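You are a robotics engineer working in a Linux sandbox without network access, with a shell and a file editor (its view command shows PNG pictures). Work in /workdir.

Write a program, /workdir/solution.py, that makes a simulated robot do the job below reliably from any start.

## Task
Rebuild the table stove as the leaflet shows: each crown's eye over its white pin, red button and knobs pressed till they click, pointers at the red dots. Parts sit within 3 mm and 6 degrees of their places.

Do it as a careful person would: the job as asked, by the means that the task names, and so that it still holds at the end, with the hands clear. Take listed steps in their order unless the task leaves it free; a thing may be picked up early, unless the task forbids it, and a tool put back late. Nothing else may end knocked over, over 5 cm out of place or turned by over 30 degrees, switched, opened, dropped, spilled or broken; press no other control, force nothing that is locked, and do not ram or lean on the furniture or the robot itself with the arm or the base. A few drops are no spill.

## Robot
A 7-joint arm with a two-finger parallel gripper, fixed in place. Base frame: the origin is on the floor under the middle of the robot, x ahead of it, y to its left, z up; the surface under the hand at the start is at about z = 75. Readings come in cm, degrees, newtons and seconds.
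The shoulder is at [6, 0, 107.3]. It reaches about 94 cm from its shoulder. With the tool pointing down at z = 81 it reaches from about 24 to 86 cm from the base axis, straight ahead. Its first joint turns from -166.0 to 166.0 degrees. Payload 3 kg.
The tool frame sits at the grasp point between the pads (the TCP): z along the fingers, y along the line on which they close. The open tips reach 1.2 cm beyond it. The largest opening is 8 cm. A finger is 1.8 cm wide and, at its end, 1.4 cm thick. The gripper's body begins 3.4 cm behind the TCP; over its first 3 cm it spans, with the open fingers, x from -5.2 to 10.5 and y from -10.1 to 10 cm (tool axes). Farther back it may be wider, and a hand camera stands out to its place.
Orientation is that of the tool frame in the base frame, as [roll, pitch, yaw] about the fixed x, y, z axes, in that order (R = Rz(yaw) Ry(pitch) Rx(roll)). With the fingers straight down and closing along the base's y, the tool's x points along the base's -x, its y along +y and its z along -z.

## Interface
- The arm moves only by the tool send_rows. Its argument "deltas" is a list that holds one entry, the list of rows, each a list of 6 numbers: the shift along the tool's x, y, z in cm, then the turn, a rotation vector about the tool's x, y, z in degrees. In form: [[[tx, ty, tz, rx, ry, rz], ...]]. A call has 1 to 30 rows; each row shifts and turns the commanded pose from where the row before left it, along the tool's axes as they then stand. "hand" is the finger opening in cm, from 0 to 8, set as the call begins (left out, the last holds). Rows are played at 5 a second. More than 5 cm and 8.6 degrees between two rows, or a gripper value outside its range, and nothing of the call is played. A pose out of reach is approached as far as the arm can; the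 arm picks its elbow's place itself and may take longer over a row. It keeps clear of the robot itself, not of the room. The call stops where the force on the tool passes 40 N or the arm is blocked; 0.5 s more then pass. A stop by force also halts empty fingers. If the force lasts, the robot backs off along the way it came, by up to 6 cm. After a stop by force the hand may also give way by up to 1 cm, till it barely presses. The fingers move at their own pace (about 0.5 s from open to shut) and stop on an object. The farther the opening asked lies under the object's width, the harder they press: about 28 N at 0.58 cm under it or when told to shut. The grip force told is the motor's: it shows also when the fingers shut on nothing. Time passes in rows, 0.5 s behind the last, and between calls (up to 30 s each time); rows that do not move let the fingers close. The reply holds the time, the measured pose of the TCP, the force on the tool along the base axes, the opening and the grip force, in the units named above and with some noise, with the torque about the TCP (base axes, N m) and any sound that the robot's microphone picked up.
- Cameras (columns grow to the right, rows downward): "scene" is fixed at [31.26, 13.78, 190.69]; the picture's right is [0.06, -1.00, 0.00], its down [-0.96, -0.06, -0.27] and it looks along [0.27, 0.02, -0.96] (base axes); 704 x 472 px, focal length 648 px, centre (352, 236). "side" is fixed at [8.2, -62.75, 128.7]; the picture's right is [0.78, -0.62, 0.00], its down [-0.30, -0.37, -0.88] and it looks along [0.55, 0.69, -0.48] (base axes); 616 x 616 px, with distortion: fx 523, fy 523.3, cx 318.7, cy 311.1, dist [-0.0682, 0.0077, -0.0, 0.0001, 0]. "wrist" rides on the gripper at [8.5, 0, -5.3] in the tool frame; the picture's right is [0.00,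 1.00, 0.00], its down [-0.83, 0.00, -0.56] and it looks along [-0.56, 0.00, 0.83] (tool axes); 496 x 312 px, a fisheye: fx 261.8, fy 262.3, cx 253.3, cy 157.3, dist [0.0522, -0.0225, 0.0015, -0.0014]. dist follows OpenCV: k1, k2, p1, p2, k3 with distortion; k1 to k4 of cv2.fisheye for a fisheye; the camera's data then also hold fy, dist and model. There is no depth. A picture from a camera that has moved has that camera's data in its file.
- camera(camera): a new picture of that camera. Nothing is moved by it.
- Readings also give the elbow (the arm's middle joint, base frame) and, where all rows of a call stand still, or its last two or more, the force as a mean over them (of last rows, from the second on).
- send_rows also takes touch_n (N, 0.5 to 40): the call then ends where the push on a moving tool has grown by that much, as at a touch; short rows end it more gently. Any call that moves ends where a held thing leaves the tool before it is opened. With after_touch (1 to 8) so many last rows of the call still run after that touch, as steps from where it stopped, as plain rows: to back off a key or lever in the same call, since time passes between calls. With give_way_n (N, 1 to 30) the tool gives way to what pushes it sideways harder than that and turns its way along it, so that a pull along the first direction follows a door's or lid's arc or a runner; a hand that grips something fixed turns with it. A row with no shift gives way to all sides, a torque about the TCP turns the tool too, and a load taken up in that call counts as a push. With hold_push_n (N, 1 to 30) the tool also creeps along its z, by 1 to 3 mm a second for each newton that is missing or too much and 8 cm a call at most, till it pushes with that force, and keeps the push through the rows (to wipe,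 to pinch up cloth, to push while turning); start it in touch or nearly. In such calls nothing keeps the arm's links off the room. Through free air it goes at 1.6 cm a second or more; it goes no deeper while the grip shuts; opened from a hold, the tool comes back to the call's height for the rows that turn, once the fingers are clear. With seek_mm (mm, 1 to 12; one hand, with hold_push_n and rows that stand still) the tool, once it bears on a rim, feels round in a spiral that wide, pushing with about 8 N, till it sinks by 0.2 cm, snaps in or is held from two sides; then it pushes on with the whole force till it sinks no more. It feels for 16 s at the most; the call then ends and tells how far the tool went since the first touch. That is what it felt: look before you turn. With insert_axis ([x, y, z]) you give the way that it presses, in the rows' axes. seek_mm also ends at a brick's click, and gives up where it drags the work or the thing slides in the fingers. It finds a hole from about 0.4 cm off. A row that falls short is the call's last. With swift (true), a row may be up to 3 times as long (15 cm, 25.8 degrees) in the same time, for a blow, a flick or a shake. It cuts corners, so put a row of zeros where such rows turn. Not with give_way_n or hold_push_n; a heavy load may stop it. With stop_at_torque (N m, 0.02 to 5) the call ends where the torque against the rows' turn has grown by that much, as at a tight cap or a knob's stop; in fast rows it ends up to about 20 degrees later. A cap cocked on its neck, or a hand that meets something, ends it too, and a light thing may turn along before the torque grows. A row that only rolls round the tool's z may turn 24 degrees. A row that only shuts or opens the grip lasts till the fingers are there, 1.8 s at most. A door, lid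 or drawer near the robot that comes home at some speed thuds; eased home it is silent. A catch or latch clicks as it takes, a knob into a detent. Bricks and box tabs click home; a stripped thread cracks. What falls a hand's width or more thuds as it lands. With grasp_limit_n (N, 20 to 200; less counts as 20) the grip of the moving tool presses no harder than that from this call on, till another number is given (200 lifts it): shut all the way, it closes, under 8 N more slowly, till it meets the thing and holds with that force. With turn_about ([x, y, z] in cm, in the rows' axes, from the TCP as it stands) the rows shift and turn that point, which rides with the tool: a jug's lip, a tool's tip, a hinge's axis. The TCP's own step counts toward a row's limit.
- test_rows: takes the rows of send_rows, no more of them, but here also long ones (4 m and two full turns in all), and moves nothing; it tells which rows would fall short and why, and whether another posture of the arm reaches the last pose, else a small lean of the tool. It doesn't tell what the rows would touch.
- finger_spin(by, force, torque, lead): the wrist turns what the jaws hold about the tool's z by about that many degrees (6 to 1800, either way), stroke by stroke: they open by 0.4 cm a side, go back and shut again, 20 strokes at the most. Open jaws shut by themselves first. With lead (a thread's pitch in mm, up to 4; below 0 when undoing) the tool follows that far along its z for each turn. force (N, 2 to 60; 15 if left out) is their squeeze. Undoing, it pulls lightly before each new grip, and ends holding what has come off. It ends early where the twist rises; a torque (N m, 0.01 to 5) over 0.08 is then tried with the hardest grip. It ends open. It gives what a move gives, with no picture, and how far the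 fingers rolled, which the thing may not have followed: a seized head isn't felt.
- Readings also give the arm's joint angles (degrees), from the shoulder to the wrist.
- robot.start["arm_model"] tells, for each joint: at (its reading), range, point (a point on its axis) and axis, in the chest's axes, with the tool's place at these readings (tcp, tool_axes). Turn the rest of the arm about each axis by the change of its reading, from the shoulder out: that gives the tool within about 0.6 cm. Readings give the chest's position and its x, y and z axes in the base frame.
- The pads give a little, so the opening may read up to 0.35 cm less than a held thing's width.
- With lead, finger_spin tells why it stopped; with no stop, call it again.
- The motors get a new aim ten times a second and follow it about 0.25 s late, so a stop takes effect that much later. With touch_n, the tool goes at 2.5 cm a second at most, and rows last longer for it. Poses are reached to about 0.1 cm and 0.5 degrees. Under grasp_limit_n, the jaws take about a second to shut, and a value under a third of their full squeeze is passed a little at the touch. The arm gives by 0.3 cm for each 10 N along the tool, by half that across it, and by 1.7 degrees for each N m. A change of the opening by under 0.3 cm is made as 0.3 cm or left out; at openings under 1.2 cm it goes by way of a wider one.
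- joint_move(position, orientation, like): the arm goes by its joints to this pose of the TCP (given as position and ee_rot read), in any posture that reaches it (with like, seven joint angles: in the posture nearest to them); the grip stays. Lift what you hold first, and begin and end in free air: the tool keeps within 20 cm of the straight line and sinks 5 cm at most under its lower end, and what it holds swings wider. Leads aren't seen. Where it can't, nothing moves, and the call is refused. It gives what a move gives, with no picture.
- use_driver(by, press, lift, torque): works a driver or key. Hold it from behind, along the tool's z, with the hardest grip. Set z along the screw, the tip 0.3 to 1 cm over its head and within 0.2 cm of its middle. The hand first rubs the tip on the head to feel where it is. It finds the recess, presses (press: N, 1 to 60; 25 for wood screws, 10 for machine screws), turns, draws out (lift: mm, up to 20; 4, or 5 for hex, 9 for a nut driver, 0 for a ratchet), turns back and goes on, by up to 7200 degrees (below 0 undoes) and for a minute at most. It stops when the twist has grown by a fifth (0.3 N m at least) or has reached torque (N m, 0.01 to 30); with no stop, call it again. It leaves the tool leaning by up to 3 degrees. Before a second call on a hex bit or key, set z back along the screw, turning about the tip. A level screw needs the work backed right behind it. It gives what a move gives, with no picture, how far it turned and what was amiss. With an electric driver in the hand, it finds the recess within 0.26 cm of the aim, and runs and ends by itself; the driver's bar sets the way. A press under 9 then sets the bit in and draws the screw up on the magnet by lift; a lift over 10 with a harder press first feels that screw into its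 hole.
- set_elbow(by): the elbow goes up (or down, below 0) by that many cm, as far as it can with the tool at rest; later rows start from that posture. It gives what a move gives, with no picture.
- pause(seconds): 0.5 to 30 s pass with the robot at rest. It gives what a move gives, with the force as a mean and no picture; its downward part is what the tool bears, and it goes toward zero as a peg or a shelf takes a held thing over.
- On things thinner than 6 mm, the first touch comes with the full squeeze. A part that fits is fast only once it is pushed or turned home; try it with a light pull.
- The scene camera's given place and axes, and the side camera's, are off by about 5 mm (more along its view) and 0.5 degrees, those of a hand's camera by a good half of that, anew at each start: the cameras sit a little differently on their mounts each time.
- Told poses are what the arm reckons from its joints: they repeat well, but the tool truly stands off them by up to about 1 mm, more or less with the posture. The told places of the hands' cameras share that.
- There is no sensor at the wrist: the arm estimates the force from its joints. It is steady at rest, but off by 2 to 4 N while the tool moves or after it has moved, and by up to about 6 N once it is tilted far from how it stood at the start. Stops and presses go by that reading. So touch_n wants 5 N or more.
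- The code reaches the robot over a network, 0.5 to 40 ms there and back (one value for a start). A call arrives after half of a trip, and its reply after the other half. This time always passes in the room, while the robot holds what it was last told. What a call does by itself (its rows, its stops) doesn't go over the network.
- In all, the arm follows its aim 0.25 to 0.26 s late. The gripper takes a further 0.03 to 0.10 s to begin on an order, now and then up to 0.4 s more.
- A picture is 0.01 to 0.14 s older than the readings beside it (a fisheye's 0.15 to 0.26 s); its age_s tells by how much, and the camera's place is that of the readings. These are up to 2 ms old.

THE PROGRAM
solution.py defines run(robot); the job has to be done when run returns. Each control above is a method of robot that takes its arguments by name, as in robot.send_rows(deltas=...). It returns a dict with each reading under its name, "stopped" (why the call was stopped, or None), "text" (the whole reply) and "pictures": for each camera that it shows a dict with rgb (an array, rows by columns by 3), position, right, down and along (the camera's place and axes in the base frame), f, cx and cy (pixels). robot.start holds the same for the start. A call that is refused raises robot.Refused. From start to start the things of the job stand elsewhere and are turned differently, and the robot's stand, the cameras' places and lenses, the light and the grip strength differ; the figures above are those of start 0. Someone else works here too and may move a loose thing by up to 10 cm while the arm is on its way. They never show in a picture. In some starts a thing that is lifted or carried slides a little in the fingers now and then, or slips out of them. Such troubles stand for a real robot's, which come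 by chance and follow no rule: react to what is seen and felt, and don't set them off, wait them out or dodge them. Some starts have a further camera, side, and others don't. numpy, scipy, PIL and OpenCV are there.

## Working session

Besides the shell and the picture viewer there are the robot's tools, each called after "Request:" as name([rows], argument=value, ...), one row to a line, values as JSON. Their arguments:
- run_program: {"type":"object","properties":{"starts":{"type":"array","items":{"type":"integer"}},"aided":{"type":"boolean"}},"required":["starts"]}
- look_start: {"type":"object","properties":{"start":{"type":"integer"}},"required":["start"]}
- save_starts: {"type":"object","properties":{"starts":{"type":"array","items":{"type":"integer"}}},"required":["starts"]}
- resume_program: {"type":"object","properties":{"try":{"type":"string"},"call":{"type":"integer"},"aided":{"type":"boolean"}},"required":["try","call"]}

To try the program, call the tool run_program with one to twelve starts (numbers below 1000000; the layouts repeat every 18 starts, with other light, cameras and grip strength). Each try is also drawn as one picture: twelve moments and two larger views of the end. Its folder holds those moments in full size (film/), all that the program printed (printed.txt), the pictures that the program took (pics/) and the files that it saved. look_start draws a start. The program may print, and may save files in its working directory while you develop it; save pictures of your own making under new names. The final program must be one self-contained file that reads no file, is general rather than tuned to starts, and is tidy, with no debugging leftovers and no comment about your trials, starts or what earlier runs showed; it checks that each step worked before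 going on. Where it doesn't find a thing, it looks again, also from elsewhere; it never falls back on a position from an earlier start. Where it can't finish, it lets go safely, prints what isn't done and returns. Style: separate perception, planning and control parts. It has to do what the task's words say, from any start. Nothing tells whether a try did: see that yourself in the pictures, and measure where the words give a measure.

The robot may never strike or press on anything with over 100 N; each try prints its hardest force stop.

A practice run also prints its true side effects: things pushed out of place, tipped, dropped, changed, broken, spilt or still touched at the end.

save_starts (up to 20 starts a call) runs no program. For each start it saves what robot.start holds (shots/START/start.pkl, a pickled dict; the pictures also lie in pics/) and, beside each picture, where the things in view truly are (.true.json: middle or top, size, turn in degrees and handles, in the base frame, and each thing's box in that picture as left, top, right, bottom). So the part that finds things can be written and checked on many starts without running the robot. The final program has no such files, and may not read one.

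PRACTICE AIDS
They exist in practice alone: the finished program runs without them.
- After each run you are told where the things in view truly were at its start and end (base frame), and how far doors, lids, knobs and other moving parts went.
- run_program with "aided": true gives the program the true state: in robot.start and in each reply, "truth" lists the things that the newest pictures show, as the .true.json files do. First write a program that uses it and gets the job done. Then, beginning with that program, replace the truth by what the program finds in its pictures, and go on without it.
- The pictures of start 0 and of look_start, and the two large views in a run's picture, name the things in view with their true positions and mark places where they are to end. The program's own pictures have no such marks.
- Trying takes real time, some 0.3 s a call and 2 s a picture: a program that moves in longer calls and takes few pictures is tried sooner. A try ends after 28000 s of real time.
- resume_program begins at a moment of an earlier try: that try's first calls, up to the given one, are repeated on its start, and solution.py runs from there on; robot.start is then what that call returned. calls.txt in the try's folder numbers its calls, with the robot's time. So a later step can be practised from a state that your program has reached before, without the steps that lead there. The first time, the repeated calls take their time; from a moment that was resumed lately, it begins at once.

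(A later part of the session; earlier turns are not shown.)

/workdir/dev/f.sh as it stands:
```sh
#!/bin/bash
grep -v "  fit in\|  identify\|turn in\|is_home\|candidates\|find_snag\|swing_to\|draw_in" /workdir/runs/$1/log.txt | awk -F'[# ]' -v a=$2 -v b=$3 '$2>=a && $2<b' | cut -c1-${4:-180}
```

```bash
cd /workdir; dev/f.sh 065_start127 325 840 | grep -v "advance\|sits_well"
```

```text
#325 t478 find_in_hand score 0.73 change [0.02 -0.02 -0.00 | -0.0 0.3 0.0] width 0.68
#328 t485    ! stopped in row 12: the force on the tool changed by as much  None [69.73, 25.23, 85.73] [-0.9, -0.2, 0.0] 0.68 
#328 t485 insert left pan support True left [-0.04 0.05 -0.08 | -0.0 0.1 -0.1] head -45 lean 1 reach 60.0 bend 48 roll 66 j7 66.1
#339 t500 examine right pan support at [ 78.2 -17.2  78. ] -> True (78.21 -16.90 75.79 yaw 6.7 lean 4.6)
#345 t508 look_at_cloth [ 91.9 -20.   76.7] area 241 home None
#352 t518 find_table_edge 0.89 (23.57 -25.89 74.93 yaw -90.1 lean 0.0) [0.00 1.02 -0.04 | -0.0 -0.0 -0.0]
#362 t530 examine right knob at [ 58.3 -10.1  76.6] -> True (58.35 -10.00 76.26 yaw 100.4 lean 0.1)
#362 t530 plan_grasp right knob cost 0.0 [-0.00 -0.13 2.74 | 4.7 4.7 -89.9] head 10 lean 6 reach 47.2 bend 32 roll -17
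#368 t541   refit score 0.05 marks 0.05 change [0.02 -0.17 0.01 | -0.1 0.0 -0.1]
#368 t541 >>> The right pan support: it is no longer where it was.
#378 t553 examine right pan support at [ 78.3 -17.   77.8] -> True (78.22 -16.86 75.76 yaw 6.6 lean 4.1)
#384 t562 look_at_cloth [ 91.9 -20.   76.7] area 241 home [ 91.9 -20.   76.7]
#393 t572 examine right knob at [ 58.4 -10.   76.7] -> False (58.35 -10.00 76.26 yaw 100.4 lean 0.1)
#396 t585 take_stock right pan support (78.13 -17.03 75.98 yaw 6.6 lean 4.3); left knob (60.51 44.53 76.20 yaw -58.9 lean 0.4); right knob (53.17 -15.67 76.20 yaw 95.6 lean 0.1); r
#405 t606 examine right knob at [ 53.2 -15.7  76.6] -> True (53.27 -15.58 76.18 yaw 99.1 lean 0.1)
#405 t606 plan_grasp right knob cost 0.0 [-0.00 -0.13 2.74 | 4.7 4.7 -89.9] head 9 lean 6 reach 43.7 bend 28 roll -22
#412 t618   refit score 0.70 marks 0.58 change [0.03 -0.04 0.07 | -0.2 -0.1 -0.5]
#417 t625 plan_set_down (63.17 -2.75 76.20 yaw 15.0 lean 0.0) head -75 lean 6 reach 49.8 bend 31 roll 62
#421 t634    ! stopped in row 15: the force on the tool changed by as much  None [63.21, -2.88, 79.17] [-1.6, -0.1, 0.0] 1.22 
#423 t638 plan_grasp right pan support cost 0.6 [4.72 4.72 4.15 | -9.4 22.7 44.3] head -129 lean 25 reach 62.9 bend 47 roll 82
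#429 t645   refit score 0.70 marks 0.62 change [-0.13 -0.14 -0.26 | -0.5 -0.6 0.2]
#435 t654 find_in_hand score 0.76 change [0.10 -0.06 -0.04 | 0.6 1.8 -1.4] width 0.68
#441 t670    ! stopped in row 16: the force on the tool changed by as much  None [21.87, -30.53, 77.33] [-1.8, -1.5, 2.3] 0.68 
#452 t689 examine right pan support at [ 27.  -25.9  76.1] -> True (27.55 -26.04 74.14 yaw -2.5 lean 12.4)
#459 t702 look_at_cloth [ 39.3 -28.9  76.7] area 227 home [ 91.9 -20.   76.7]
#459 t702 plan_pinch (43.69 -26.95 77.00 yaw -70.9 lean 174.0) head -0 lean 6 reach 40.7 bend 23 roll -35
#463 t713    ! stopped in row 20: the force on the tool changed by as much  None [43.82, -27.04, 76.83] [-1.5, 0.4, 2.0] 6.99 
#465 t718 pinch_up [43.79, -27.05, 76.61] [-2.2, -0.3, 7.9] width 0.21
#465 t718 plan_pull 10 (39.79 -27.21 77.90 yaw 141.2 lean 171.0) head 141 lean 9 reach 38.7 bend 26 roll -180 -> (63.18 -27.92 80.94 yaw 0.0 lean 180.0) head 154 lean 0 reach 55.1 
#485 t747    tug 0.21 39.7:1 40.5:2 41.3:1 42.0:2 42.7:4 43.5:8 44.0:11 45.2:8 45.5:13 46.5:13 46.9:21 48.7:2 48.7:3 49.3:4 50.2:6 50.8:8 51.4:14 52.0:24 54.0:1
#495 t769 examine right pan support at [ 27.1 -26.   76.1] -> True (28.03 -26.56 74.55 yaw -0.1 lean 7.0)
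#501 t781 look_at_cloth [ 48.3 -29.6  76.7] area 209 home [ 91.9 -20.   76.7]
#501 t781 plan_cloth_release (89.90 -20.47 79.50 yaw 166.3 lean 153.0) head 166 lean 27 reach 70.4 bend 29 roll -180
#505 t794    ! stopped in row 25: the force on the tool changed by as much  None [48.39, -29.57, 76.49] [0.5, -0.3, 1.3] 6.97 
#507 t802 pinch_up [48.41, -29.61, 76.5] [-0.1, -1.1, 6.9] width 0.78
#520 t826 examine right pan support at [ 27.8 -26.6  76.6] -> True (28.03 -26.57 74.54 yaw -0.1 lean 6.9)
#523 t833 look_at_cloth [ 92.5 -20.5  76.7] area 188 home [ 91.9 -20.   76.7]
#530 t846 examine right pan support at [ 27.8 -26.6  76.5] -> True (28.03 -26.60 74.57 yaw -0.2 lean 6.8)
#539 t861 inspect ==== ['right pan support', 'left knob', 'right knob', 'red button']
#539 t861 plan_grasp right pan support cost 0.2 [4.68 4.68 4.07 | -4.7 11.4 44.8] head -45 lean 8 reach 35.4 bend 24 roll -15
#544 t874   refit score 0.68 marks 0.56 change [-0.03 0.04 -0.04 | -0.0 0.2 0.0]
#551 t883 find_in_hand score 0.57 change [0.17 -0.04 -0.27 | -0.5 7.2 6.1] width 0.68
#556 t894 find_in_hand score 0.85 change [-0.25 0.10 0.12 | -0.3 2.5 -2.6] width 0.68
#559 t899 find_in_hand score 0.79 change [-0.03 0.03 0.01 | 0.1 0.1 0.0] width 0.68
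#562 t905    ! stopped in row 12: the force on the tool changed by as much  None [69.9, 7.47, 85.97] [-1.3, 0.6, 0.1] 0.68 
#562 t905 insert right pan support True left [0.02 0.00 -0.06 | 0.0 0.0 -0.1] head -49 lean 22 reach 60.7 bend 64 roll 41 j7 52.3
#576 t922 examine left knob at [60.5 44.5 76.6] -> True (60.41 44.58 76.28 yaw -59.6 lean 0.1)
#576 t922 plan_grasp left knob cost 2.2 [-0.25 0.00 2.72 | -18.8 0.0 179.0] head 120 lean 12 reach 63.0 bend 48 roll -68
#582 t931   refit score 0.82 marks 0.77 change [-0.05 0.02 -0.06 | -0.0 0.1 -0.5]
#588 t939 find_in_hand score 0.86 change [0.04 -0.06 0.04 | 0.4 -0.6 0.5] width 3.33
#593 t945 find_in_hand score 0.85 change [-0.01 0.01 -0.04 | 0.0 -0.7 0.1] width 3.33
#596 t948 find_in_hand score 0.86 change [0.03 0.03 0.03 | 0.0 0.1 0.0] width 3.33
#604 t958    ! None snap [53.36, 30.05, 84.41] [-5.9, -6.6, 19.0] 3.33 
#605 t959 insert left knob True left [-0.04 0.01 0.03 | 0.1 0.1 -0.1] head 89 lean 11 reach 49.6 bend 42 roll -44 j7 -25.9
#621 t980 examine right knob at [63.2 -2.8 76.6] -> True (63.12 -2.78 76.27 yaw 14.8 lean 0.1)
#621 t980 plan_grasp right knob cost 0.0 [0.00 0.00 2.75 | 0.0 0.0 90.0] head 105 lean 0 reach 49.0 bend 27 roll -108
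#627 t989   refit score 0.72 marks 0.59 change [0.01 -0.01 0.00 | 0.2 0.1 0.4]
#634 t998 find_in_hand score 0.73 change [0.22 -0.04 -0.05 | 0.7 -2.9 0.8] width 1.22
#639 t1005 find_in_hand score 0.71 change [-0.14 0.05 0.09 | -0.4 2.5 -0.3] width 1.22
#643 t1008 find_in_hand score 0.70 change [0.01 0.02 -0.03 | 0.1 -0.1 0.0] width 1.22
#646 t1014    ! stopped in row 18: the force on the tool changed by as much  None [53.3, 12.25, 84.63] [0.4, 0.1, 1.1] 1.22 
#651 t1019    ! None snap [53.27, 12.23, 84.52] [-5.9, -2.0, 18.0] 1.22 
#652 t1020 insert right knob True left [-0.01 -0.01 -0.01 | -0.0 -0.0 -0.1] head -1 lean 1 reach 40.0 bend 26 roll 16 j7 6.3
#666 t1036 examine red button at [55.3 -5.6 77.1] -> False (55.28 -5.65 76.20 yaw -0.0 lean 0.1)
#669 t1042 take_stock red button (42.83 -4.54 75.00 yaw -0.0 lean 0.1)
#678 t1057 examine red button at [42.8 -4.5 75.9] -> True (42.81 -4.27 75.28 yaw -44.8 lean 0.0)
#678 t1057 plan_grasp red button cost 0.4 [0.37 0.00 1.79 | 0.0 18.0 0.0] head -5 lean 18 reach 36.3 bend 32 roll -1
#684 t1069   refit score 0.87 marks 1.00 change [0.01 -0.01 0.00 | -0.2 -0.0 -0.1]
#691 t1078 find_in_hand score 0.90 change [-0.13 0.01 -0.04 | -0.4 0.3 -0.4] width 1.66
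#695 t1083 find_in_hand score 0.98 change [0.04 -0.01 -0.02 | 0.3 -0.1 0.2] width 1.66
#698 t1086 find_in_hand score 0.94 change [0.02 0.03 -0.01 | -0.1 -0.6 0.5] width 1.66
#702 t1090    ! stopped in row 4: the force on the tool changed by as much a None [53.85, 21.03, 84.83] [-1.1, 0.5, 0.6] 1.66 
#703 t1091    ! stopped in row 4: the force on the tool changed by as much a None [53.84, 21.03, 84.83] [-1.6, 0.4, 1.1] 1.66 
#705 t1109 insert red button False left [0.67 0.02 -0.91 | 0.4 -0.2 0.3] head -1 lean 18 reach 49.3 bend 53 roll 17 j7 18.4
#710 t1112 find_in_hand score 0.93 change [-0.07 -0.02 0.11 | 0.0 -1.3 -0.4] width 1.61
#714 t1116    ! stopped in row 4: the force on the tool changed by as much a None [53.91, 21.04, 84.65] [-0.7, 1.3, 0.3] 1.61 
#715 t1118    ! stopped in row 4: the force on the tool changed by as much a None [53.91, 21.04, 84.65] [-0.9, 1.2, 0.5] 1.61 
#717 t1136 insert red button False left [0.01 -0.01 -1.20 | -0.2 0.2 -0.3] head 0 lean 17 reach 49.6 bend 52 roll 16 j7 17.2
#722 t1139 find_in_hand score 0.94 change [-0.02 0.01 0.03 | -0.1 -2.6 0.1] width 1.61
#726 t1142 find_in_hand score 0.94 change [0.05 0.00 -0.02 | -0.1 -0.2 -0.1] width 1.61
#730 t1146    ! stopped in row 5: the force on the tool changed by as much a None [53.84, 21.09, 84.68] [-1.1, 0.6, 0.0] 1.61 
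#731 t1148    ! stopped in row 4: the force on the tool changed by as much a None [53.84, 21.09, 84.68] [-0.9, 0.7, 0.3] 1.61 
#733 t1166 insert red button False left [-0.01 0.03 -1.19 | 0.1 0.0 -0.3] head 0 lean 14 reach 48.5 bend 48 roll 17 j7 18.2
#738 t1169 find_in_hand score 0.91 change [-0.01 0.01 0.02 | -0.2 -0.9 0.0] width 1.61
#742 t1174    ! stopped in row 5: the force on the tool changed by as much a None [53.81, 21.11, 84.64] [-1.2, 0.5, -0.1] 1.61 
#743 t1175    ! stopped in row 5: the force on the tool changed by as much a None [53.82, 21.11, 84.64] [-1.2, 0.4, -0.2] 1.61 
#745 t1193 insert red button False left [0.01 0.10 -1.22 | -0.2 0.1 -0.4] head 0 lean 13 reach 48.1 bend 46 roll 17 j7 18.2
#748 t1195 >>> The red button: it does not go into its seat.
#749 t1196 plan_set_down (39.34 23.96 75.00 yaw 30.0 lean 0.0) head 30 lean 13 reach 38.4 bend 28 roll 2
#750 t1199    ! stopped in row 9: the held thing left the tool; the commande None [39.66, 24.23, 81.92] [-0.2, 1.0, -1.0] 0.0 
#750 t1199 >>> While setting it down: it slipped out of the fingers.
#763 t1213 examine red button at [39.3 24.  75.9] -> False (39.28 23.98 75.00 yaw 30.3 lean 0.0)
#766 t1221 take_stock red button None
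#766 t1221 examine red button at [85.2 72.5 75.8] -> False None
#768 t1229 take_stock red button None
#780 t1244 examine red button at [44.9 25.7 75.8] -> True (44.99 25.59 75.04 yaw -142.4 lean 0.0)
#790 t1257 inspect ==== ['red button']
#790 t1257 plan_grasp red button cost 0.4 [0.37 0.00 1.79 | 0.0 18.0 0.0] head 158 lean 18 reach 41.9 bend 16 roll -66
#795 t1277   refit score 0.75 marks 1.00 change [0.04 0.00 -0.09 | -0.1 -0.3 -0.0]
#801 t1285 find_in_hand score 0.81 change [0.18 -0.07 -0.18 | 0.4 -1.6 -0.5] width 1.72
#805 t1293 find_in_hand score 0.92 change [-0.12 0.09 0.15 | -0.4 -3.7 0.4] width 1.72
#809 t1296 find_in_hand score 0.89 change [0.05 -0.01 -0.07 | 0.3 -0.3 0.2] width 1.72
#813 t1301    ! stopped in row 11: the force on the tool changed by as much  None [53.7, 21.07, 84.23] [-0.5, 1.4, 1.3] 1.72 
#814 t1303    ! stopped in row 5: the force on the tool changed by as much a None [53.71, 21.07, 84.2] [0.4, 1.5, 0.2] 1.72 
#815 t1308    ! stopped in row 3: it sank and bears again, or is held from t snap [53.84, 21.03, 83.43] [-0.5, 0.3, -0.5] 1.72 
#815 t1308 insert red button True left [-0.23 -0.00 0.19 | 0.1 0.5 -0.3] head 0 lean 13 reach 48.1 bend 46 roll 18 j7 23.2
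#830 t1325 inspect ==== []
#831 t1335 >>> The stove is rebuilt.
#831 t1335 cpu 136
```

```bash
cd /workdir; ls; ls runs 2>/dev/null | tail -30; wc -l src/*.py
```

```text
build.sh
dev
pics
runs
shots
solution.py
src
start0
v
063_start108
063_start109
063_start110
063_start111
063_start112
063_start113
063_start114
063_start115
063_start116
064_start117
064_start118
064_start119
064_start120
064_start121
064_start122
064_start123
064_start124
064_start125
065_start126
065_start127
065_start128
065_start129
065_start130
065_start131
065_start132
065_start133
065_start134
065_start135
065_start136
065_start137
    19 src/0_head.py
   285 src/a_geometry.py
   147 src/b_models.py
   253 src/c_camera.py
   454 src/d_perception.py
   471 src/e_planning.py
   157 src/f_control.py
   644 src/g_task.py
  2430 total
```

```bash
cd /workdir; cat src/0_head.py src/a_geometry.py src/b_models.py
```

```text
"""Rebuild the table stove in the leaflet's order.

The things are found by fitting edge models to the pictures of the scene camera
and the wrist camera.  Each part is taken with a grasp that also suits its seat,
measured in the hand, seated by touch and checked by sight.
"""

import collections
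import copy
import functools
import itertools
import math
from typing import NamedTuple

import cv2
import numpy as np
from numpy.lib.stride_tricks import sliding_window_view
from scipy.ndimage import maximum_filter1d
from scipy.spatial.transform import Rotation
# ============================================================================
# Geometry: rigid poses and solids (lengths in cm, poses as 4 x 4 matrices)
# ============================================================================

UP = np.array([0.0, 0.0, 1.0])


def pose(position=(0, 0, 0), rotation=None):
    T = np.eye(4)
    T[:3, 3] = position
    if rotation is not None:
        T[:3, :3] = rotation
    return T


def shift(x=0.0, y=0.0, z=0.0):
    return pose((x, y, z))


def turn(axis, degrees):
    """Rotation about the coordinate axis "x", "y" or "z"."""
    c, s = math.cos(math.radians(degrees)), math.sin(math.radians(degrees))
    i, j = {"x": (1, 2), "y": (2, 0), "z": (0, 1)}[axis]
    T = np.eye(4)
    T[i, i], T[i, j], T[j, i], T[j, j] = c, -s, s, c
    return T


def twist(vector):
    """Pose from a shift and a rotation vector in radians."""
    return pose(vector[:3], Rotation.from_rotvec(vector[3:]).as_matrix())


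def untwist(T):
    return np.r_[T[:3, 3], Rotation.from_matrix(T[:3, :3]).as_rotvec()]


def rigid(T):
    """The pose without the rounding errors that long products gather."""
    return twist(untwist(T))


def inverse(T):
    return pose(-T[:3, :3].T @ T[:3, 3], T[:3, :3].T)


def carry(T, points):
    return np.asarray(points) @ T[:3, :3].T + T[:3, 3]


def unit(v):
    return v / (np.linalg.norm(v, axis=-1, keepdims=True) + 1e-12)


def gap(A, B):
    """Distance (cm) and angle (degrees) between two poses."""
    d = untwist(inverse(A) @ B)
    return np.linalg.norm(d[:3]), math.degrees(np.linalg.norm(d[3:]))


def angle_between(a, b):
    return math.degrees(math.acos(np.clip(unit(a) @ unit(b), -1, 1)))


def lean_of(T):
    return angle_between(T[:3, 2], UP)


def yaw_of(T):
    return math.degrees(math.atan2(T[1, 0] - T[0, 1], T[0, 0] + T[1, 1]))


def wrap(degrees, period=360.0):
    return (degrees + period / 2) % period - period / 2


def blend(A, B, share):
    return A @ twist(untwist(inverse(A) @ B) * share)


def spread(length, step):
    """Evenly spaced shares of an interval, about one step apart."""
    n = max(1, int(length / step + 0.6))
    return (np.arange(n) + 0.5) / n


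class Solid:
    """A piece of a model, placed by `frame`.

    `tone` tells whether its outline is darker (-1) or lighter (+1) than what
    lies behind it (0: either); `trust` weighs its edges in a fit.  `edges`
    gives rows of point, tangent, outward direction and an outline flag.
    """

    def __init__(self, frame, tone, trust):
        self.frame = np.eye(4) if frame is None else frame
        self.back = inverse(self.frame)
        self.tone, self.trust = tone, trust

    def moved(self, T):
        solid = copy.copy(self)
        solid.frame, solid.back = T @ self.frame, inverse(T @ self.frame)
        return solid


class Lathe(Solid):
    """A turned solid; its (radius, height) profile runs counter-clockwise."""

    def __init__(self, profile, frame=None, tone=0, trust=1.0, creases=()):
        super().__init__(frame, tone, trust)
        self.start = np.array(profile, float)
        self.run = np.roll(self.start, -1, axis=0) - self.start
        self.normal = unit(self.run[:, ::-1] * [1, -1])
        self.creases = creases
        low, high = self.start[:, 1].min(), self.start[:, 1].max()
        self.middle = np.array([0, 0, (low + high) / 2])
        self.bound = math.hypot(self.start[:, 0].max(), (high - low) / 2)

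    def edges(self, eye, step):
        rows = []
        for k, (r, z) in enumerate(self.start):
            if r > 0:
                rows.append(self._rim(k, r, z, eye, step))
            if abs(self.run[k, 1]) > 1e-6 and r + self.run[k, 0] / 2 > 0:
                rows.append(self._limbs(k, eye, step))
        return np.vstack(rows)

    def _rim(self, k, r, z, eye, step):
        a = 2 * np.pi * spread(max(2 * np.pi * r, 10 * step), step)
        radial = np.c_[np.cos(a), np.sin(a), 0 * a]
        point = radial * r + UP * z
        n0, n1 = (radial * n[0] + UP * n[1] for n in (self.normal[k - 1], self.normal[k]))
        front0, front1 = (np.sum(n * (eye - point), axis=1) > 0 for n in (n0, n1))
        outline = front0 != front1
        keep = outline | (front0 & front1 & (k in self.creases))
        along = np.c_[-radial[:, 1], radial[:, 0], 0 * a]
        return np.c_[point, along, unit(n0 + n1), outline][keep]

    def _limbs(self, k, eye, step):
        (r, z), (nr, nz) = self.start[k], self.normal[k]
        cosine = (nr * r + nz * (z - eye[2])) / (nr * math.hypot(*eye[:2]) + 1e-9)
        length = np.linalg.norm(self.run[k])
        if abs(cosine) >= 1 or nr < 0 or length < step / 2:
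            return np.empty((0, 10))
        rows, share = [], spread(length, step)[:, None]
        for side in (-1, 1):
            a = math.atan2(eye[1], eye[0]) + side * math.acos(cosine)
            radial = np.array([math.cos(a), math.sin(a), 0])
            run = radial * self.run[k, 0] + UP * self.run[k, 1]
            rest = np.r_[unit(run), radial * nr + UP * nz, 1]
            rows.append(np.c_[radial * r + UP * z + share * run, np.tile(rest, (len(share), 1))])
        return np.vstack(rows)

    def hides(self, points, eye):
        """Which points the solid hides from the eye."""
        p, d = points[:, :, None], (eye - points)[:, :, None]
        (r0, z0), (dr, dz) = self.start.T, self.run.T
        dz = np.where(np.abs(dz) < 1e-4, 1e-4, dz)
        a, b = r0 + dr / dz * (p[:, 2] - z0), dr / dz * d[:, 2]
        qa = d[:, 0] ** 2 + d[:, 1] ** 2 - b * b
        qb = p[:, 0] * d[:, 0] + p[:, 1] * d[:, 1] - a * b
        square = qb * qb - qa * (p[:, 0] ** 2 + p[:, 1] ** 2 - a * a)
        root = np.sqrt(np.maximum(square, 0))
        hit = np.zeros(len(points), bool)
        for sign in (-1, 1):
            t = (sign * root - qb) / (qa + 1e-12)
            share = (p[:, 2] + t * d[:, 2] - z0) / dz
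            hit |= ((square > 0) & (t > 0) & (t < 1) & (share >= 0) & (share <= 1)).any(axis=1)
        return hit

    def distance(self, points):
        """Signed distance of points from the surface."""
        q = np.c_[np.hypot(points[:, 0], points[:, 1]), points[:, 2]][:, None] - self.start
        share = np.clip((q * self.run).sum(2) / (self.run ** 2).sum(1), 0, 1)
        far = np.linalg.norm(q - share[:, :, None] * self.run, axis=2)
        far[:, self.start[:, 0] + self.run[:, 0] / 2 <= 0] = np.inf
        rise = q[:, :, 1] / np.where(self.run[:, 1] == 0, 1e-12, self.run[:, 1])
        crossings = ((rise >= 0) & (rise < 1) & (q[:, :, 0] < rise * self.run[:, 0])).sum(1)
        return far.min(1) * np.where(crossings % 2, -1, 1)

    def skin(self, step):
        """Points spread over the surface."""
        rows = []
        for start, run in zip(self.start, self.run):
            count = math.ceil(np.linalg.norm(run) / step)
            for r, z in start + np.arange(count)[:, None] / count * run:
                a = 2 * np.pi * spread(2 * np.pi * r + step, step)
                rows.append(np.c_[r * np.cos(a), r * np.sin(a), z + 0 * a])
        return np.vstack(rows)


class Box(Solid):
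    """A box between two corners of its frame."""

    def __init__(self, low, high, frame=None, tone=0, trust=1.0, creases=False):
        super().__init__(frame, tone, trust)
        self.middle = (np.array(high, float) + low) / 2
        self.half = np.abs(np.array(high, float) - low) / 2
        self.bound = np.linalg.norm(self.half)
        self.creases = creases

    def edges(self, eye, step):
        rows, axes = [np.empty((0, 10))], np.eye(3)
        for k, si, sj in itertools.product(range(3), (-1, 1), (-1, 1)):
            i, j = (k + 1) % 3, (k + 2) % 3
            out = si * axes[i] + sj * axes[j]
            centre = self.middle + out * self.half
            front_i, front_j = si * (eye - centre)[i] > 0, sj * (eye - centre)[j] > 0
            outline = front_i != front_j
            if (outline or (front_i and self.creases)) and self.half[k] > step / 4:
                offset = (2 * spread(2 * self.half[k], step) - 1)[:, None] * self.half[k]
                rest = np.r_[axes[k], unit(out), outline]
                rows.append(np.c_[centre + offset * axes[k], np.tile(rest, (len(offset), 1))])
        return np.vstack(rows)

    def hides(self, points, eye):
        d = eye - points
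        d[np.abs(d) < 1e-9] = 1e-9
        t0, t1 = (self.middle - self.half - points) / d, (self.middle + self.half - points) / d
        enter, leave = np.minimum(t0, t1).max(1), np.maximum(t0, t1).min(1)
        return (enter < leave) & (leave > 0) & (enter < 1)

    def distance(self, points):
        q = np.abs(points - self.middle) - self.half

    def skin(self, step):
        ticks = [np.linspace(-1, 1, math.ceil(2 * h / step) + 1) for h in self.half]
        grid = np.stack(np.meshgrid(*ticks), -1).reshape(-1, 3)
        return self.middle + grid[np.abs(grid).max(1) > 0.999] * self.half


def disc(radius, low, high, **look):
    return Lathe([(0, low), (radius, low), (radius, high), (0, high)], **look)


def tube(inner, outer, low, high, **look):
    return Lathe([(inner, low), (outer, low), (outer, high), (inner, high)], **look)


class Model:
    """Solids that move as one."""

    def __init__(self, solids):
        self.solids = solids
        self.centres = np.array([carry(s.frame, s.middle) for s in solids])
        self.bounds = np.array([s.bound for s in solids])
        self.bound = (np.linalg.norm(self.centres, axis=1) + self.bounds).max()

    def edges(self, eye, step):
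        """Edge samples facing the eye: point, tangent, outward, tone, trust."""
        rows = []
        for s in self.solids:
            if s.trust > 0:
                e, R = s.edges(carry(s.back, eye), step), s.frame[:3, :3]
                rows.append(np.c_[carry(s.frame, e[:, :3]), e[:, 3:6] @ R.T, e[:, 6:9] @ R.T,
                                  e[:, 9] * s.tone, s.trust * (0.5 + 0.5 * e[:, 9])])
        return np.vstack(rows)

    def hides(self, points, eye):
        hidden = np.zeros(len(points), bool)
        rays, offsets = unit(points - eye), self.centres - eye
        aside = (offsets ** 2).sum(1) - (rays @ offsets.T) ** 2
        for s, near in zip(self.solids, (aside < self.bounds ** 2).T):
            near = near & ~hidden
            if near.any():
                hidden[near] = s.hides(carry(s.back, points[near]), carry(s.back, eye))
        return hidden

    def distance(self, points, limit):
        """Distance of each point from the model, up to a limit."""
        least = np.full(len(points), float(limit))
        for s, centre in zip(self.solids, self.centres):
            near = ((points - centre) ** 2).sum(1) < (s.bound + limit) ** 2
            if near.any():
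                least[near] = np.minimum(least[near], s.distance(carry(s.back, points[near])))
        return least

    def skin(self, step):
        return np.vstack([carry(s.frame, s.skin(step)) for s in self.solids])


@functools.cache
def cloud_of(model, step):
    return model.skin(step)
# ============================================================================
# Models: the stove, its parts, the things around it and the hand
# ============================================================================
# The stove's frame lies in the middle of its top, y towards the burners.  A
# part's frame lies in the middle of its foot, y towards its eye or pointer.

TABLE_LEVEL = 75.0
STOVE_HALF, STOVE_HEIGHT = np.array([18.0, 12.0]), 5.55
BOARD_HALF, BOARD_HEIGHT = np.array([43.0, 16.5]), 1.2
LARGE_BURNER, SMALL_BURNER = shift(-8.8, 3.3), shift(8.8, 3.3)
KNOB_SPINDLES, BUTTON_SPINDLE = (shift(-8.8, -8.4), shift(8.8, -8.4)), shift(0, -8.4)
QUARTERS = [turn("z", angle) for angle in (45, 135, 225, 315)]


def burner(frame, cup, bore, pin):
    cup_profile = [(bore, 0.4), (cup, 0.4), (cup, 1.4), (bore, 1.4)]
    return [disc(3.9, 0, 0.4, frame=frame, tone=-1),
            Lathe(cup_profile, frame, trust=0.6, creases=(2, 3)),
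            disc(0.22, 0.4, 2.0, frame=frame @ shift(y=pin), trust=0.6),
            *(tube(0.475, 0.8, 0, 0.7, frame=frame @ q @ shift(7), tone=-1) for q in QUARTERS)]


def spindle(frame, height):
    return Lathe([(0, 0), (0.3, 0), (0.3, height - 0.1), (0.2, height), (0, height)], frame, tone=-1)


def dial(frame):
    dots = ((90, 2.75, 0.46), (150, 2.55, 0.27), (185, 2.55, 0.2), (220, 2.55, 0.155))
    return [spindle(frame, 1.4),
            *(disc(r, 0, 0.02, frame=frame @ turn("z", a) @ shift(d), tone=-1) for a, d, r in dots)]


def slab(half, low, high, **look):
    return Box((*-half, low), (*half, high), **look)


FITTINGS = Model([*burner(LARGE_BURNER, 2.2, 1.6, 3.3), *burner(SMALL_BURNER, 1.8, 1.21, 2.6),
                  *dial(KNOB_SPINDLES[0]), *dial(KNOB_SPINDLES[1]), spindle(BUTTON_SPINDLE, 1.0)])
STOVE_BODY = Model([slab(STOVE_HALF, -STOVE_HEIGHT, 0), Box((10.3, 12, -4), (11.7, 13.8, -1.6), trust=0)])
STOVE_SKETCH = Model([*FITTINGS.solids, slab(STOVE_HALF, -0.4, -0.1)])
BOARD = Model([slab(BOARD_HALF, -BOARD_HEIGHT, 0)])
TABLE = Model([Box((-200, -200, 0), (200, 200, TABLE_LEVEL))])
TABLE_MIDDLE = Model([Box((-58, -37, -20), (58, 37, -BOARD_HEIGHT))])  # in the board's frame
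TABLE_EDGE = Model([Box((-12, 0, -0.02), (12, 0.02, 0))])
LEAFLET = Model([Box((-21, 0, -0.2), (21, 31, 0), turn("x", 62))])


def ring_solids():
    profile = [(4.07, 0), (5.15, 0), (5.965, 1.55), (5.71, 1.55), (4.93, 0.25), (4.07, 0.25)]
    return [Lathe(profile, creases=(2, 3, 4, 5))]


def crown_solids(radius, spigot, hole, eye):
    profile = [(0, 0), (spigot, 0), (spigot, 0.9), (radius, 0.9), (radius, 1.3), (radius - 0.025, 2.1),
               (hole, 2.1), (hole, 1.3), (0, 1.3)]
    return [Lathe(profile, creases=(6,)), tube(0.34, 0.66, 0.88, 1.3, frame=shift(y=eye), trust=2.0)]


def lid_solids(radius, spigot):
    profile = [(0, 0), (spigot, 0), (spigot, 0.7), (radius, 0.7), (radius, 1.39), (radius - 0.5, 1.48), (0, 1.5)]
    return [Lathe(profile)]


def support_solids():
    posts = [disc(0.345, 0, 4.62, frame=q @ shift(7.02), tone=-1) for q in QUARTERS]
    arms = [Box((3.65, -0.23, 3.95), (7, 0.23, 4.56), q, tone=-1) for q in QUARTERS]
    return [tube(6.75, 7.25, 1.7, 2.34, tone=-1), *posts, *arms]


def knob_solids():
    return [disc(1.8, 0, 0.8, tone=-1),
            Box((-0.6, -1.7, 0.8), (0.6, 1.7, 1.5), tone=-1, trust=0.3),
            Box((-0.55, -1.68, 1.5), (0.55, 1.68, 2.5), tone=-1),
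            Box((-0.18, 0.3, 2.53), (0.18, 1.55, 2.55), tone=1, trust=3.0)]


def button_solids():
    profile = [(0.38, 0), (0.895, 0), (0.895, 1.62), (0.7, 1.8), (0, 1.8), (0, 1.0), (0.3, 1.0), (0.3, 0.1)]
    return [Lathe(profile, creases=(0,))]


def is_neutral(r, g, b):
    return np.abs(r - b) < 0.2 * (r + b) + 6


def is_brass(r, g, b):
    return (g - b > 0.36 * (g + b)) & (r - g < 0.27 * (r + g)) & (r > g)


def is_red(r, g, b):
    return r - g > 0.29 * (r + g)


class Kind:
    """A kind of part: a round core, marks that show its turn, and after how many degrees these repeat."""

    def __init__(self, name, solids, hue, period=0):
        self.name, self.hue, self.period = name, hue, period
        self.model, self.core = Model(solids), Model(solids[:1])
        self.marks = Model(solids[1:]) if period else None
        self.cloud = self.model.skin(0.35)
        self.middle = self.core.centres[0]
        self.radius = np.hypot(*self.core.skin(1).T[:2]).max()
        self.wide = self.radius > 5


RING = Kind("drip ring", ring_solids(), is_neutral)
LARGE_CROWN = Kind("large crown", crown_solids(2.8, 1.47, 1.25, 3.3), is_brass, 360)
SMALL_CROWN = Kind("small crown", crown_solids(2.1, 1.07, 0.86, 2.6), is_brass, 360)
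LARGE_LID = Kind("large lid", lid_solids(2.79, 1.15), is_neutral)
SMALL_LID = Kind("small lid", lid_solids(2.09, 0.77), is_neutral)
SUPPORT = Kind("pan support", support_solids(), is_neutral, 90)
KNOB = Kind("knob", knob_solids(), is_neutral, 360)
BUTTON = Kind("red button", button_solids(), is_red)

LEAFLET_STEPS = [
    ("left drip ring", RING, LARGE_BURNER), ("right drip ring", RING, SMALL_BURNER),
    ("large crown", LARGE_CROWN, LARGE_BURNER @ shift(z=0.45)),
    ("small crown", SMALL_CROWN, SMALL_BURNER @ shift(z=0.45)),
    ("large lid", LARGE_LID, LARGE_BURNER @ shift(z=1.78)),
    ("small lid", SMALL_LID, SMALL_BURNER @ shift(z=1.78)),
    ("left pan support", SUPPORT, LARGE_BURNER), ("right pan support", SUPPORT, SMALL_BURNER),
    ("left knob", KNOB, KNOB_SPINDLES[0]), ("right knob", KNOB, KNOB_SPINDLES[1]),
    ("red button", BUTTON, BUTTON_SPINDLE)]


@functools.cache
def fingers(opening):
    sides = [(s * opening / 2, s) for s in (-1, 1)]
    return Model([*(Box((-0.9, y, -0.6), (0.9, y + 1.4 * s, 1.2)) for y, s in sides),
                  *(Box((-1.05, y + 0.8 * s, -3.4), (1.05, y + 2.65 * s, -0.6)) for y, s in sides)])


def finger_shadow(opening):
    """The fingers with a margin, for masking them out of pictures."""
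    sides = [(s * opening / 2, s) for s in (-1, 1)]
    return Model([*(Box((-1.0, y - 0.1 * s, -1.2), (1.0, y + 1.55 * s, 1.3)) for y, s in sides),
                  *(Box((-1.2, y + 0.3 * s, -4.0), (1.2, y + 2.9 * s, -0.8)) for y, s in sides)])


PALM = Model([Box((-2.05, -10.2, -6.5), (2.05, 10.2, -3.4)),
              Box((-2.5, -10.3, -13.5), (2.5, 10.3, -6.5)),
              Box((-5.2, -1.5, -8.3), (-2.5, 1.5, -4.6)),
              Box((-1.4, -1.4, -2.7), (1.4, 1.4, 0.2), shift(8.6, 0, -5.45) @ turn("y", -34.3)),
              Box((2.5, -0.6, -9.8), (9, 0.6, -6.5)),
              Box((-3.7, -9.5, -14.5), (3.7, 0, -10.3)),
              disc(4.7, -30, -10.3)])
```

```bash
cd /workdir; cat src/c_camera.py
```

```text
# ============================================================================
# Perception: pictures, and fitting a model's edges to them
# ============================================================================

GAMMA = 2.2
EDGE_NOISE = 0.6
FINE = (5, 3.5, 2.5, 2, 1.5)  # pixels within which edges are sought, round by round
COARSE, SWEEPING = (6, 5, 4, 3, 2, 1.5), (14, 10, 7, *FINE)
GREY_AND_HUES = np.array([[1 / 3, 0.6, 0.35], [1 / 3, 0.0, -0.7], [1 / 3, -0.6, 0.35]], np.float32)


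class View:
    """A picture, the camera that took it, and what is known to block it."""

    def __init__(self, picture, correction=None):
        self.rgb = np.asarray(picture["rgb"], np.float32)
        self.told = pose(picture["position"],
                         Rotation.from_matrix(np.column_stack(
                             [picture["right"], picture["down"], picture["along"]])).as_matrix())
        self.place(self.told if correction is None else self.told @ correction)
        self.focal = np.array([picture["f"], picture.get("fy", picture["f"])])
        self.centre = np.array([picture["cx"], picture["cy"]]) - 0.5
        self.fisheye = picture.get("model") == "fisheye"
        dist = np.r_[picture.get("dist", []), np.zeros(5)]
        self.radial = dist[:4] if self.fisheye else np.r_[dist[[0, 1, 4]], 0]
        self.blockers, self.fields = [], {}
        self.signal = cv2.GaussianBlur((self.rgb / 255) ** GAMMA, (0, 0), 0.7) @ GREY_AND_HUES
        grey = cv2.GaussianBlur(self.rgb.mean(2), (0, 0), 0.7)
        self.grain = float(np.median(np.abs(np.diff(grey, axis=1)))) + 0.15

    def place(self, frame):
        self.frame, self.back, self.eye = frame, inverse(frame), frame[:3, 3]

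    def behind(self, bodies):
        """The same view with further bodies, as (model, pose), in the way."""
        view = copy.copy(self)
        view.blockers = [*self.blockers, *bodies]
        return view

    def distortion(self, radius):
        s, k = radius * radius, self.radial
        return 1 + s * (k[0] + s * (k[1] + s * (k[2] + s * k[3])))

    def project(self, points):
        p = carry(self.back, points)
        aside = np.hypot(p[..., 0], p[..., 1]) + 1e-9
        angle = np.arctan2(aside, p[..., 2])
        radius = np.minimum(angle, 1.5) if self.fisheye else np.tan(np.minimum(angle, 0.96))
        return p[..., :2] * (radius * self.distortion(radius) / aside)[..., None] * self.focal + self.centre

    def at_level(self, pixels, level):
        """The points at a height that the pixels show."""
        offset = (np.asarray(pixels) - self.centre) / self.focal
        radius = seen = np.linalg.norm(offset, axis=-1, keepdims=True)
        for _ in range(6):
            radius = seen / self.distortion(radius)
        angle = radius if self.fisheye else np.arctan(radius)
        rays = np.concatenate([unit(offset) * np.sin(angle), np.cos(angle)], axis=-1) @ self.frame[:3, :3].T
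        return self.eye + rays * (level - self.eye[2]) / np.minimum(rays[..., 2:], -0.05)

    def contains(self, pixels, margin=4):
        size = np.array(self.rgb.shape[1::-1])
        return ((pixels > margin) & (pixels < size - 1 - margin)).all(axis=-1)

    def pick(self, image, points):
        """The values of an image, as large as the picture, where the points appear."""
        columns, rows = np.round(self.project(points)).astype(int).T
        return image[rows, columns]

    def sees(self, points):
        seen = self.contains(self.project(points))
        for model, T in self.blockers:
            if seen.any():
                back = inverse(T)
                seen[seen] = ~model.hides(carry(back, points[seen]), carry(back, self.eye))
        return seen

    def pixel_size(self, point):
        return np.linalg.norm(point - self.eye) / self.focal[0]

    def brush(self, size):
        """A round kernel that is about `size` cm wide on the table in the middle of the picture."""
        width = 2 * max(1, round(size / 2 / self.pixel_size(self.at_level(self.centre, TABLE_LEVEL)))) + 1
        return cv2.getStructuringElement(cv2.MORPH_ELLIPSE, (width, width))

    def field(self, stride):
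        """Edge directions at every stride-th pixel, as complex numbers of doubled angle."""
        if stride not in self.fields:
            image = cv2.GaussianBlur(self.rgb, (0, 0), 0.6 * stride)[::stride, ::stride] @ GREY_AND_HUES
            gx, gy = (cv2.Sobel(image, cv2.CV_32F, dx, 1 - dx) / 8 for dx in (1, 0))
            z = ((gx + 1j * gy) ** 2).sum(2)
            z /= np.abs(z) + (2.0 + self.grain / stride) ** 2
            self.fields[stride] = cv2.GaussianBlur(z.real, (0, 0), 0.6) + 1j * cv2.GaussianBlur(z.imag, (0, 0), 0.6)
        return self.fields[stride]


def sample(image, pixels):
    pixels = np.asarray(pixels, np.float32)
    return cv2.remap(image, pixels, None, cv2.INTER_CUBIC, borderMode=cv2.BORDER_REPLICATE)


class Outline:
    """The edges that a model at pose T shows in a view."""

    def __init__(self, model, T, view, spacing=2.5):
        eye = carry(inverse(T), view.eye)
        e = model.edges(eye, spacing * view.pixel_size(T[:3, 3]))
        lifted = e[:, :3] + 0.02 * e[:, 6:9] + 0.03 * unit(eye - e[:, :3])
        seen = ~model.hides(lifted, eye)
        self.whole = max(1.0, e[seen, 10].sum())
        seen[seen] = view.sees(carry(T, lifted[seen]))
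        self.view, e = view, e[seen]
        self.points, self.tone, self.trust = e[:, :3], e[:, 9], e[:, 10]
        pixels = self.pixels(T)
        along, out = (view.project(carry(T, self.points + 0.01 * e[:, k:k + 3])) - pixels for k in (3, 6))
        self.normal = unit(along[:, ::-1] * [1, -1])
        self.normal *= np.where((self.normal * out).sum(1) < 0, -1, 1)[:, None]
        self.merit, self.target = np.zeros(len(e)), pixels
        self.links = [(np.linalg.norm(pixels[k:] - pixels[:-k], axis=1) < (k + 0.6) * spacing)
                      & ((self.normal[k:] * self.normal[:-k]).sum(1) > 0.96) for k in (1, 2)]

    def pool(self, values):
        """Average each sample's values with those of its neighbours along the edge."""
        total, count = values.copy(), np.ones(len(values))
        for k, linked in enumerate(self.links, 1):
            total[k:][linked] += values[:-k][linked]
            total[:-k][linked] += values[k:][linked]
            count[k:] += linked
            count[:-k] += linked
        return total / count[:, None, None], count[:, None]

    def pixels(self, T):
        return self.view.project(carry(T, self.points))

    def search(self, T, reach):
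        """Find the picture's edge across each sample, up to `reach` pixels away."""
        if len(self.points) == 0:
            return self
        offsets = np.arange(-reach - 1.5, reach + 1.51, 0.5)
        pixels, along = self.pixels(T), self.normal[:, ::-1] * [1, -1]
        line = pixels[:, None] + offsets[:, None] * self.normal[:, None]
        left, mid, right = (sample(self.view.signal, line + s * along[:, None]) for s in (-1, 0, 1))
        (profile, count), (across, _) = self.pool((left + mid + right) / 3), self.pool(left - right)
        slope = profile[:, 2:] - profile[:, :-2]
        size = np.linalg.norm(slope, axis=2)
        skew = np.linalg.norm(across, axis=2)[:, 1:-1] / 2
        level = np.maximum(profile[:, 1:-1, 0], 0.002)
        grey = 255 * level ** (1 / GAMMA)
        contrast = size * grey / (GAMMA * level) / (2 * self.view.grain / np.sqrt(count) + 0.012 * grey)
        merit = contrast ** 2 / (1 + contrast ** 2) * size ** 2 / (size ** 2 + 4 * skew ** 2 + 1e-6)
        merit *= np.where(slope[:, :, 0] * self.tone[:, None] > 0.3 * size, 0.15, 1.0)
        before, at, after = size[:, :-2], size[:, 1:-1], size[:, 2:]
        merit = merit[:, 1:-1] * ((at >= before) & (at > after))
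        where = offsets[2:-2] + 0.25 * (before - after) / np.minimum(before - 2 * at + after, -1e-6)
        best = np.argmax(merit * contrast[:, 1:-1] ** 0.3 * np.exp(-(offsets[2:-2] / reach) ** 2), axis=1)
        rows = np.arange(len(best))
        self.merit = merit[rows, best]
        self.target = pixels + np.where(self.merit > 0, where[rows, best], 0)[:, None] * self.normal
        return self

    def misses(self, T):
        return ((self.target - self.pixels(T)) * self.normal).sum(1)

    def slopes(self, T, about):
        """Change of each sample's place across its edge with a twist in the model's frame `about`."""
        pixels = self.pixels(T)
        by_shift = np.column_stack([
            ((self.view.project(carry(T, self.points + 0.01 * axis)) - pixels) * self.normal).sum(1)
            for axis in about[:3, :3].T]) / 0.01
        return np.c_[by_shift, np.cross(carry(inverse(about), self.points), by_shift)]

    def weights(self, misses, reach):
        return self.trust * self.merit / (1 + (misses / max(0.6 * reach, 0.8)) ** 2) ** 2 / EDGE_NOISE ** 2

    def agreement(self, T):
        return (self.trust * self.merit * np.exp(-(self.misses(T) / 1.0) ** 2)).sum()


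class Fit(NamedTuple):
    pose: np.ndarray
    score: float


def by_score(fits):
    return sorted(fits, key=lambda f: -f.score)


def leeway(x, y, z, roll, pitch, yaw):
    """Standard deviations of a pose, in cm and degrees."""
    return np.r_[x, y, z, np.radians([roll, pitch, yaw])]


def rate(model, T, views, least=0.35):
    """Share of the model's visible edges that the pictures confirm."""
    outlines = [Outline(model, T, view).search(T, 1.5) for view in views]
    seen = max(sum(o.trust.sum() for o in outlines), least * min(o.whole for o in outlines))
    return sum(o.agreement(T) for o in outlines) / seen


def share_in_sight(model, T, views):
    """The largest share of a model's edges that one of the views could show."""
    return max(o.trust.sum() / o.whole for o in (Outline(model, T, view) for view in views))


def fit(model, guess, views, slack, about=np.eye(4), reaches=FINE, least=0.35):
    """Move the model, within `slack` of the guess, till its edges lie on those of the pictures."""
    guess, about = rigid(guess), rigid(about)
    T, back = guess, inverse(about)
    for reach in reaches:
        outlines = [Outline(model, T, view).search(T, reach) for view in views]
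        slopes = np.vstack([o.slopes(T, about) for o in outlines])
        for _ in range(2):
            misses = [o.misses(T) for o in outlines]
            weighted = slopes.T * np.concatenate([o.weights(m, reach) for o, m in zip(outlines, misses)])
            strain = untwist(back @ inverse(guess) @ T @ about) / slack ** 2
            pull = weighted @ np.concatenate(misses) - strain
            T = T @ about @ twist(np.linalg.solve(weighted @ slopes + np.diag(slack ** -2.0), pull)) @ back
    return Fit(T, rate(model, T, views, least))


def match(model, T, view, span, stride=1, peaks=1):
    """Slide the model's outline up to `span` cm over the picture; list the best places."""
    outline = Outline(model, T, view, 2.5 * stride)
    if len(outline.points) == 0:
        return [Fit(T, 0.0)]
    reach = math.ceil(span / view.pixel_size(T[:3, 3]) / stride)
    windows = sliding_window_view(np.pad(view.field(stride), reach + 1), (2 * reach + 1,) * 2)
    columns, rows = np.round(outline.pixels(T) / stride).astype(int).T + 1
    weights = outline.trust * (outline.normal @ [1, -1j]) ** 2 / max(outline.trust.sum(), 0.6 * outline.whole)
    scores = np.tensordot(weights.astype(np.complex64), windows[rows, columns], 1).real.copy()
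    rows, columns = np.nonzero(scores >= cv2.dilate(scores, np.ones((9, 9))))
    best = np.argsort(-scores[rows, columns])[:peaks]
    places = view.at_level(view.project(T[:3, 3]) + (np.c_[columns, rows][best] - reach) * stride, T[2, 3])
    return [Fit(pose(place, T[:3, :3]), float(score)) for place, score in zip(places, scores[rows, columns][best])]


def triangulate(matches, views):
    """The point nearest to each view's line of sight to its match."""
    normal, pull = np.zeros((3, 3)), np.zeros(3)
    for (T, score), view in zip(matches, views):
        ray = unit(T[:3, 3] - view.eye)
        across = (np.eye(3) - np.outer(ray, ray) + 0.05 * np.outer(UP, UP)) * max(score, 0.01) ** 2
        normal, pull = normal + across, pull + across @ T[:3, 3]
    return np.linalg.solve(normal, pull)


def best_fits(model, guesses, views, span, slack, stride=1, keep=4, **options):
    """Match each guess, fit the most promising ones and return them, the best first."""
    matched = []
    for guess in guesses:
        matches = [match(model, guess, view, span, stride)[0] for view in views]
        matched.append(Fit(pose(triangulate(matches, views), guess[:3, :3]), sum(m.score for m in matches)))
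    return by_score(fit(model, T, views, slack, **options) for T, _ in by_score(matched)[:keep])
```

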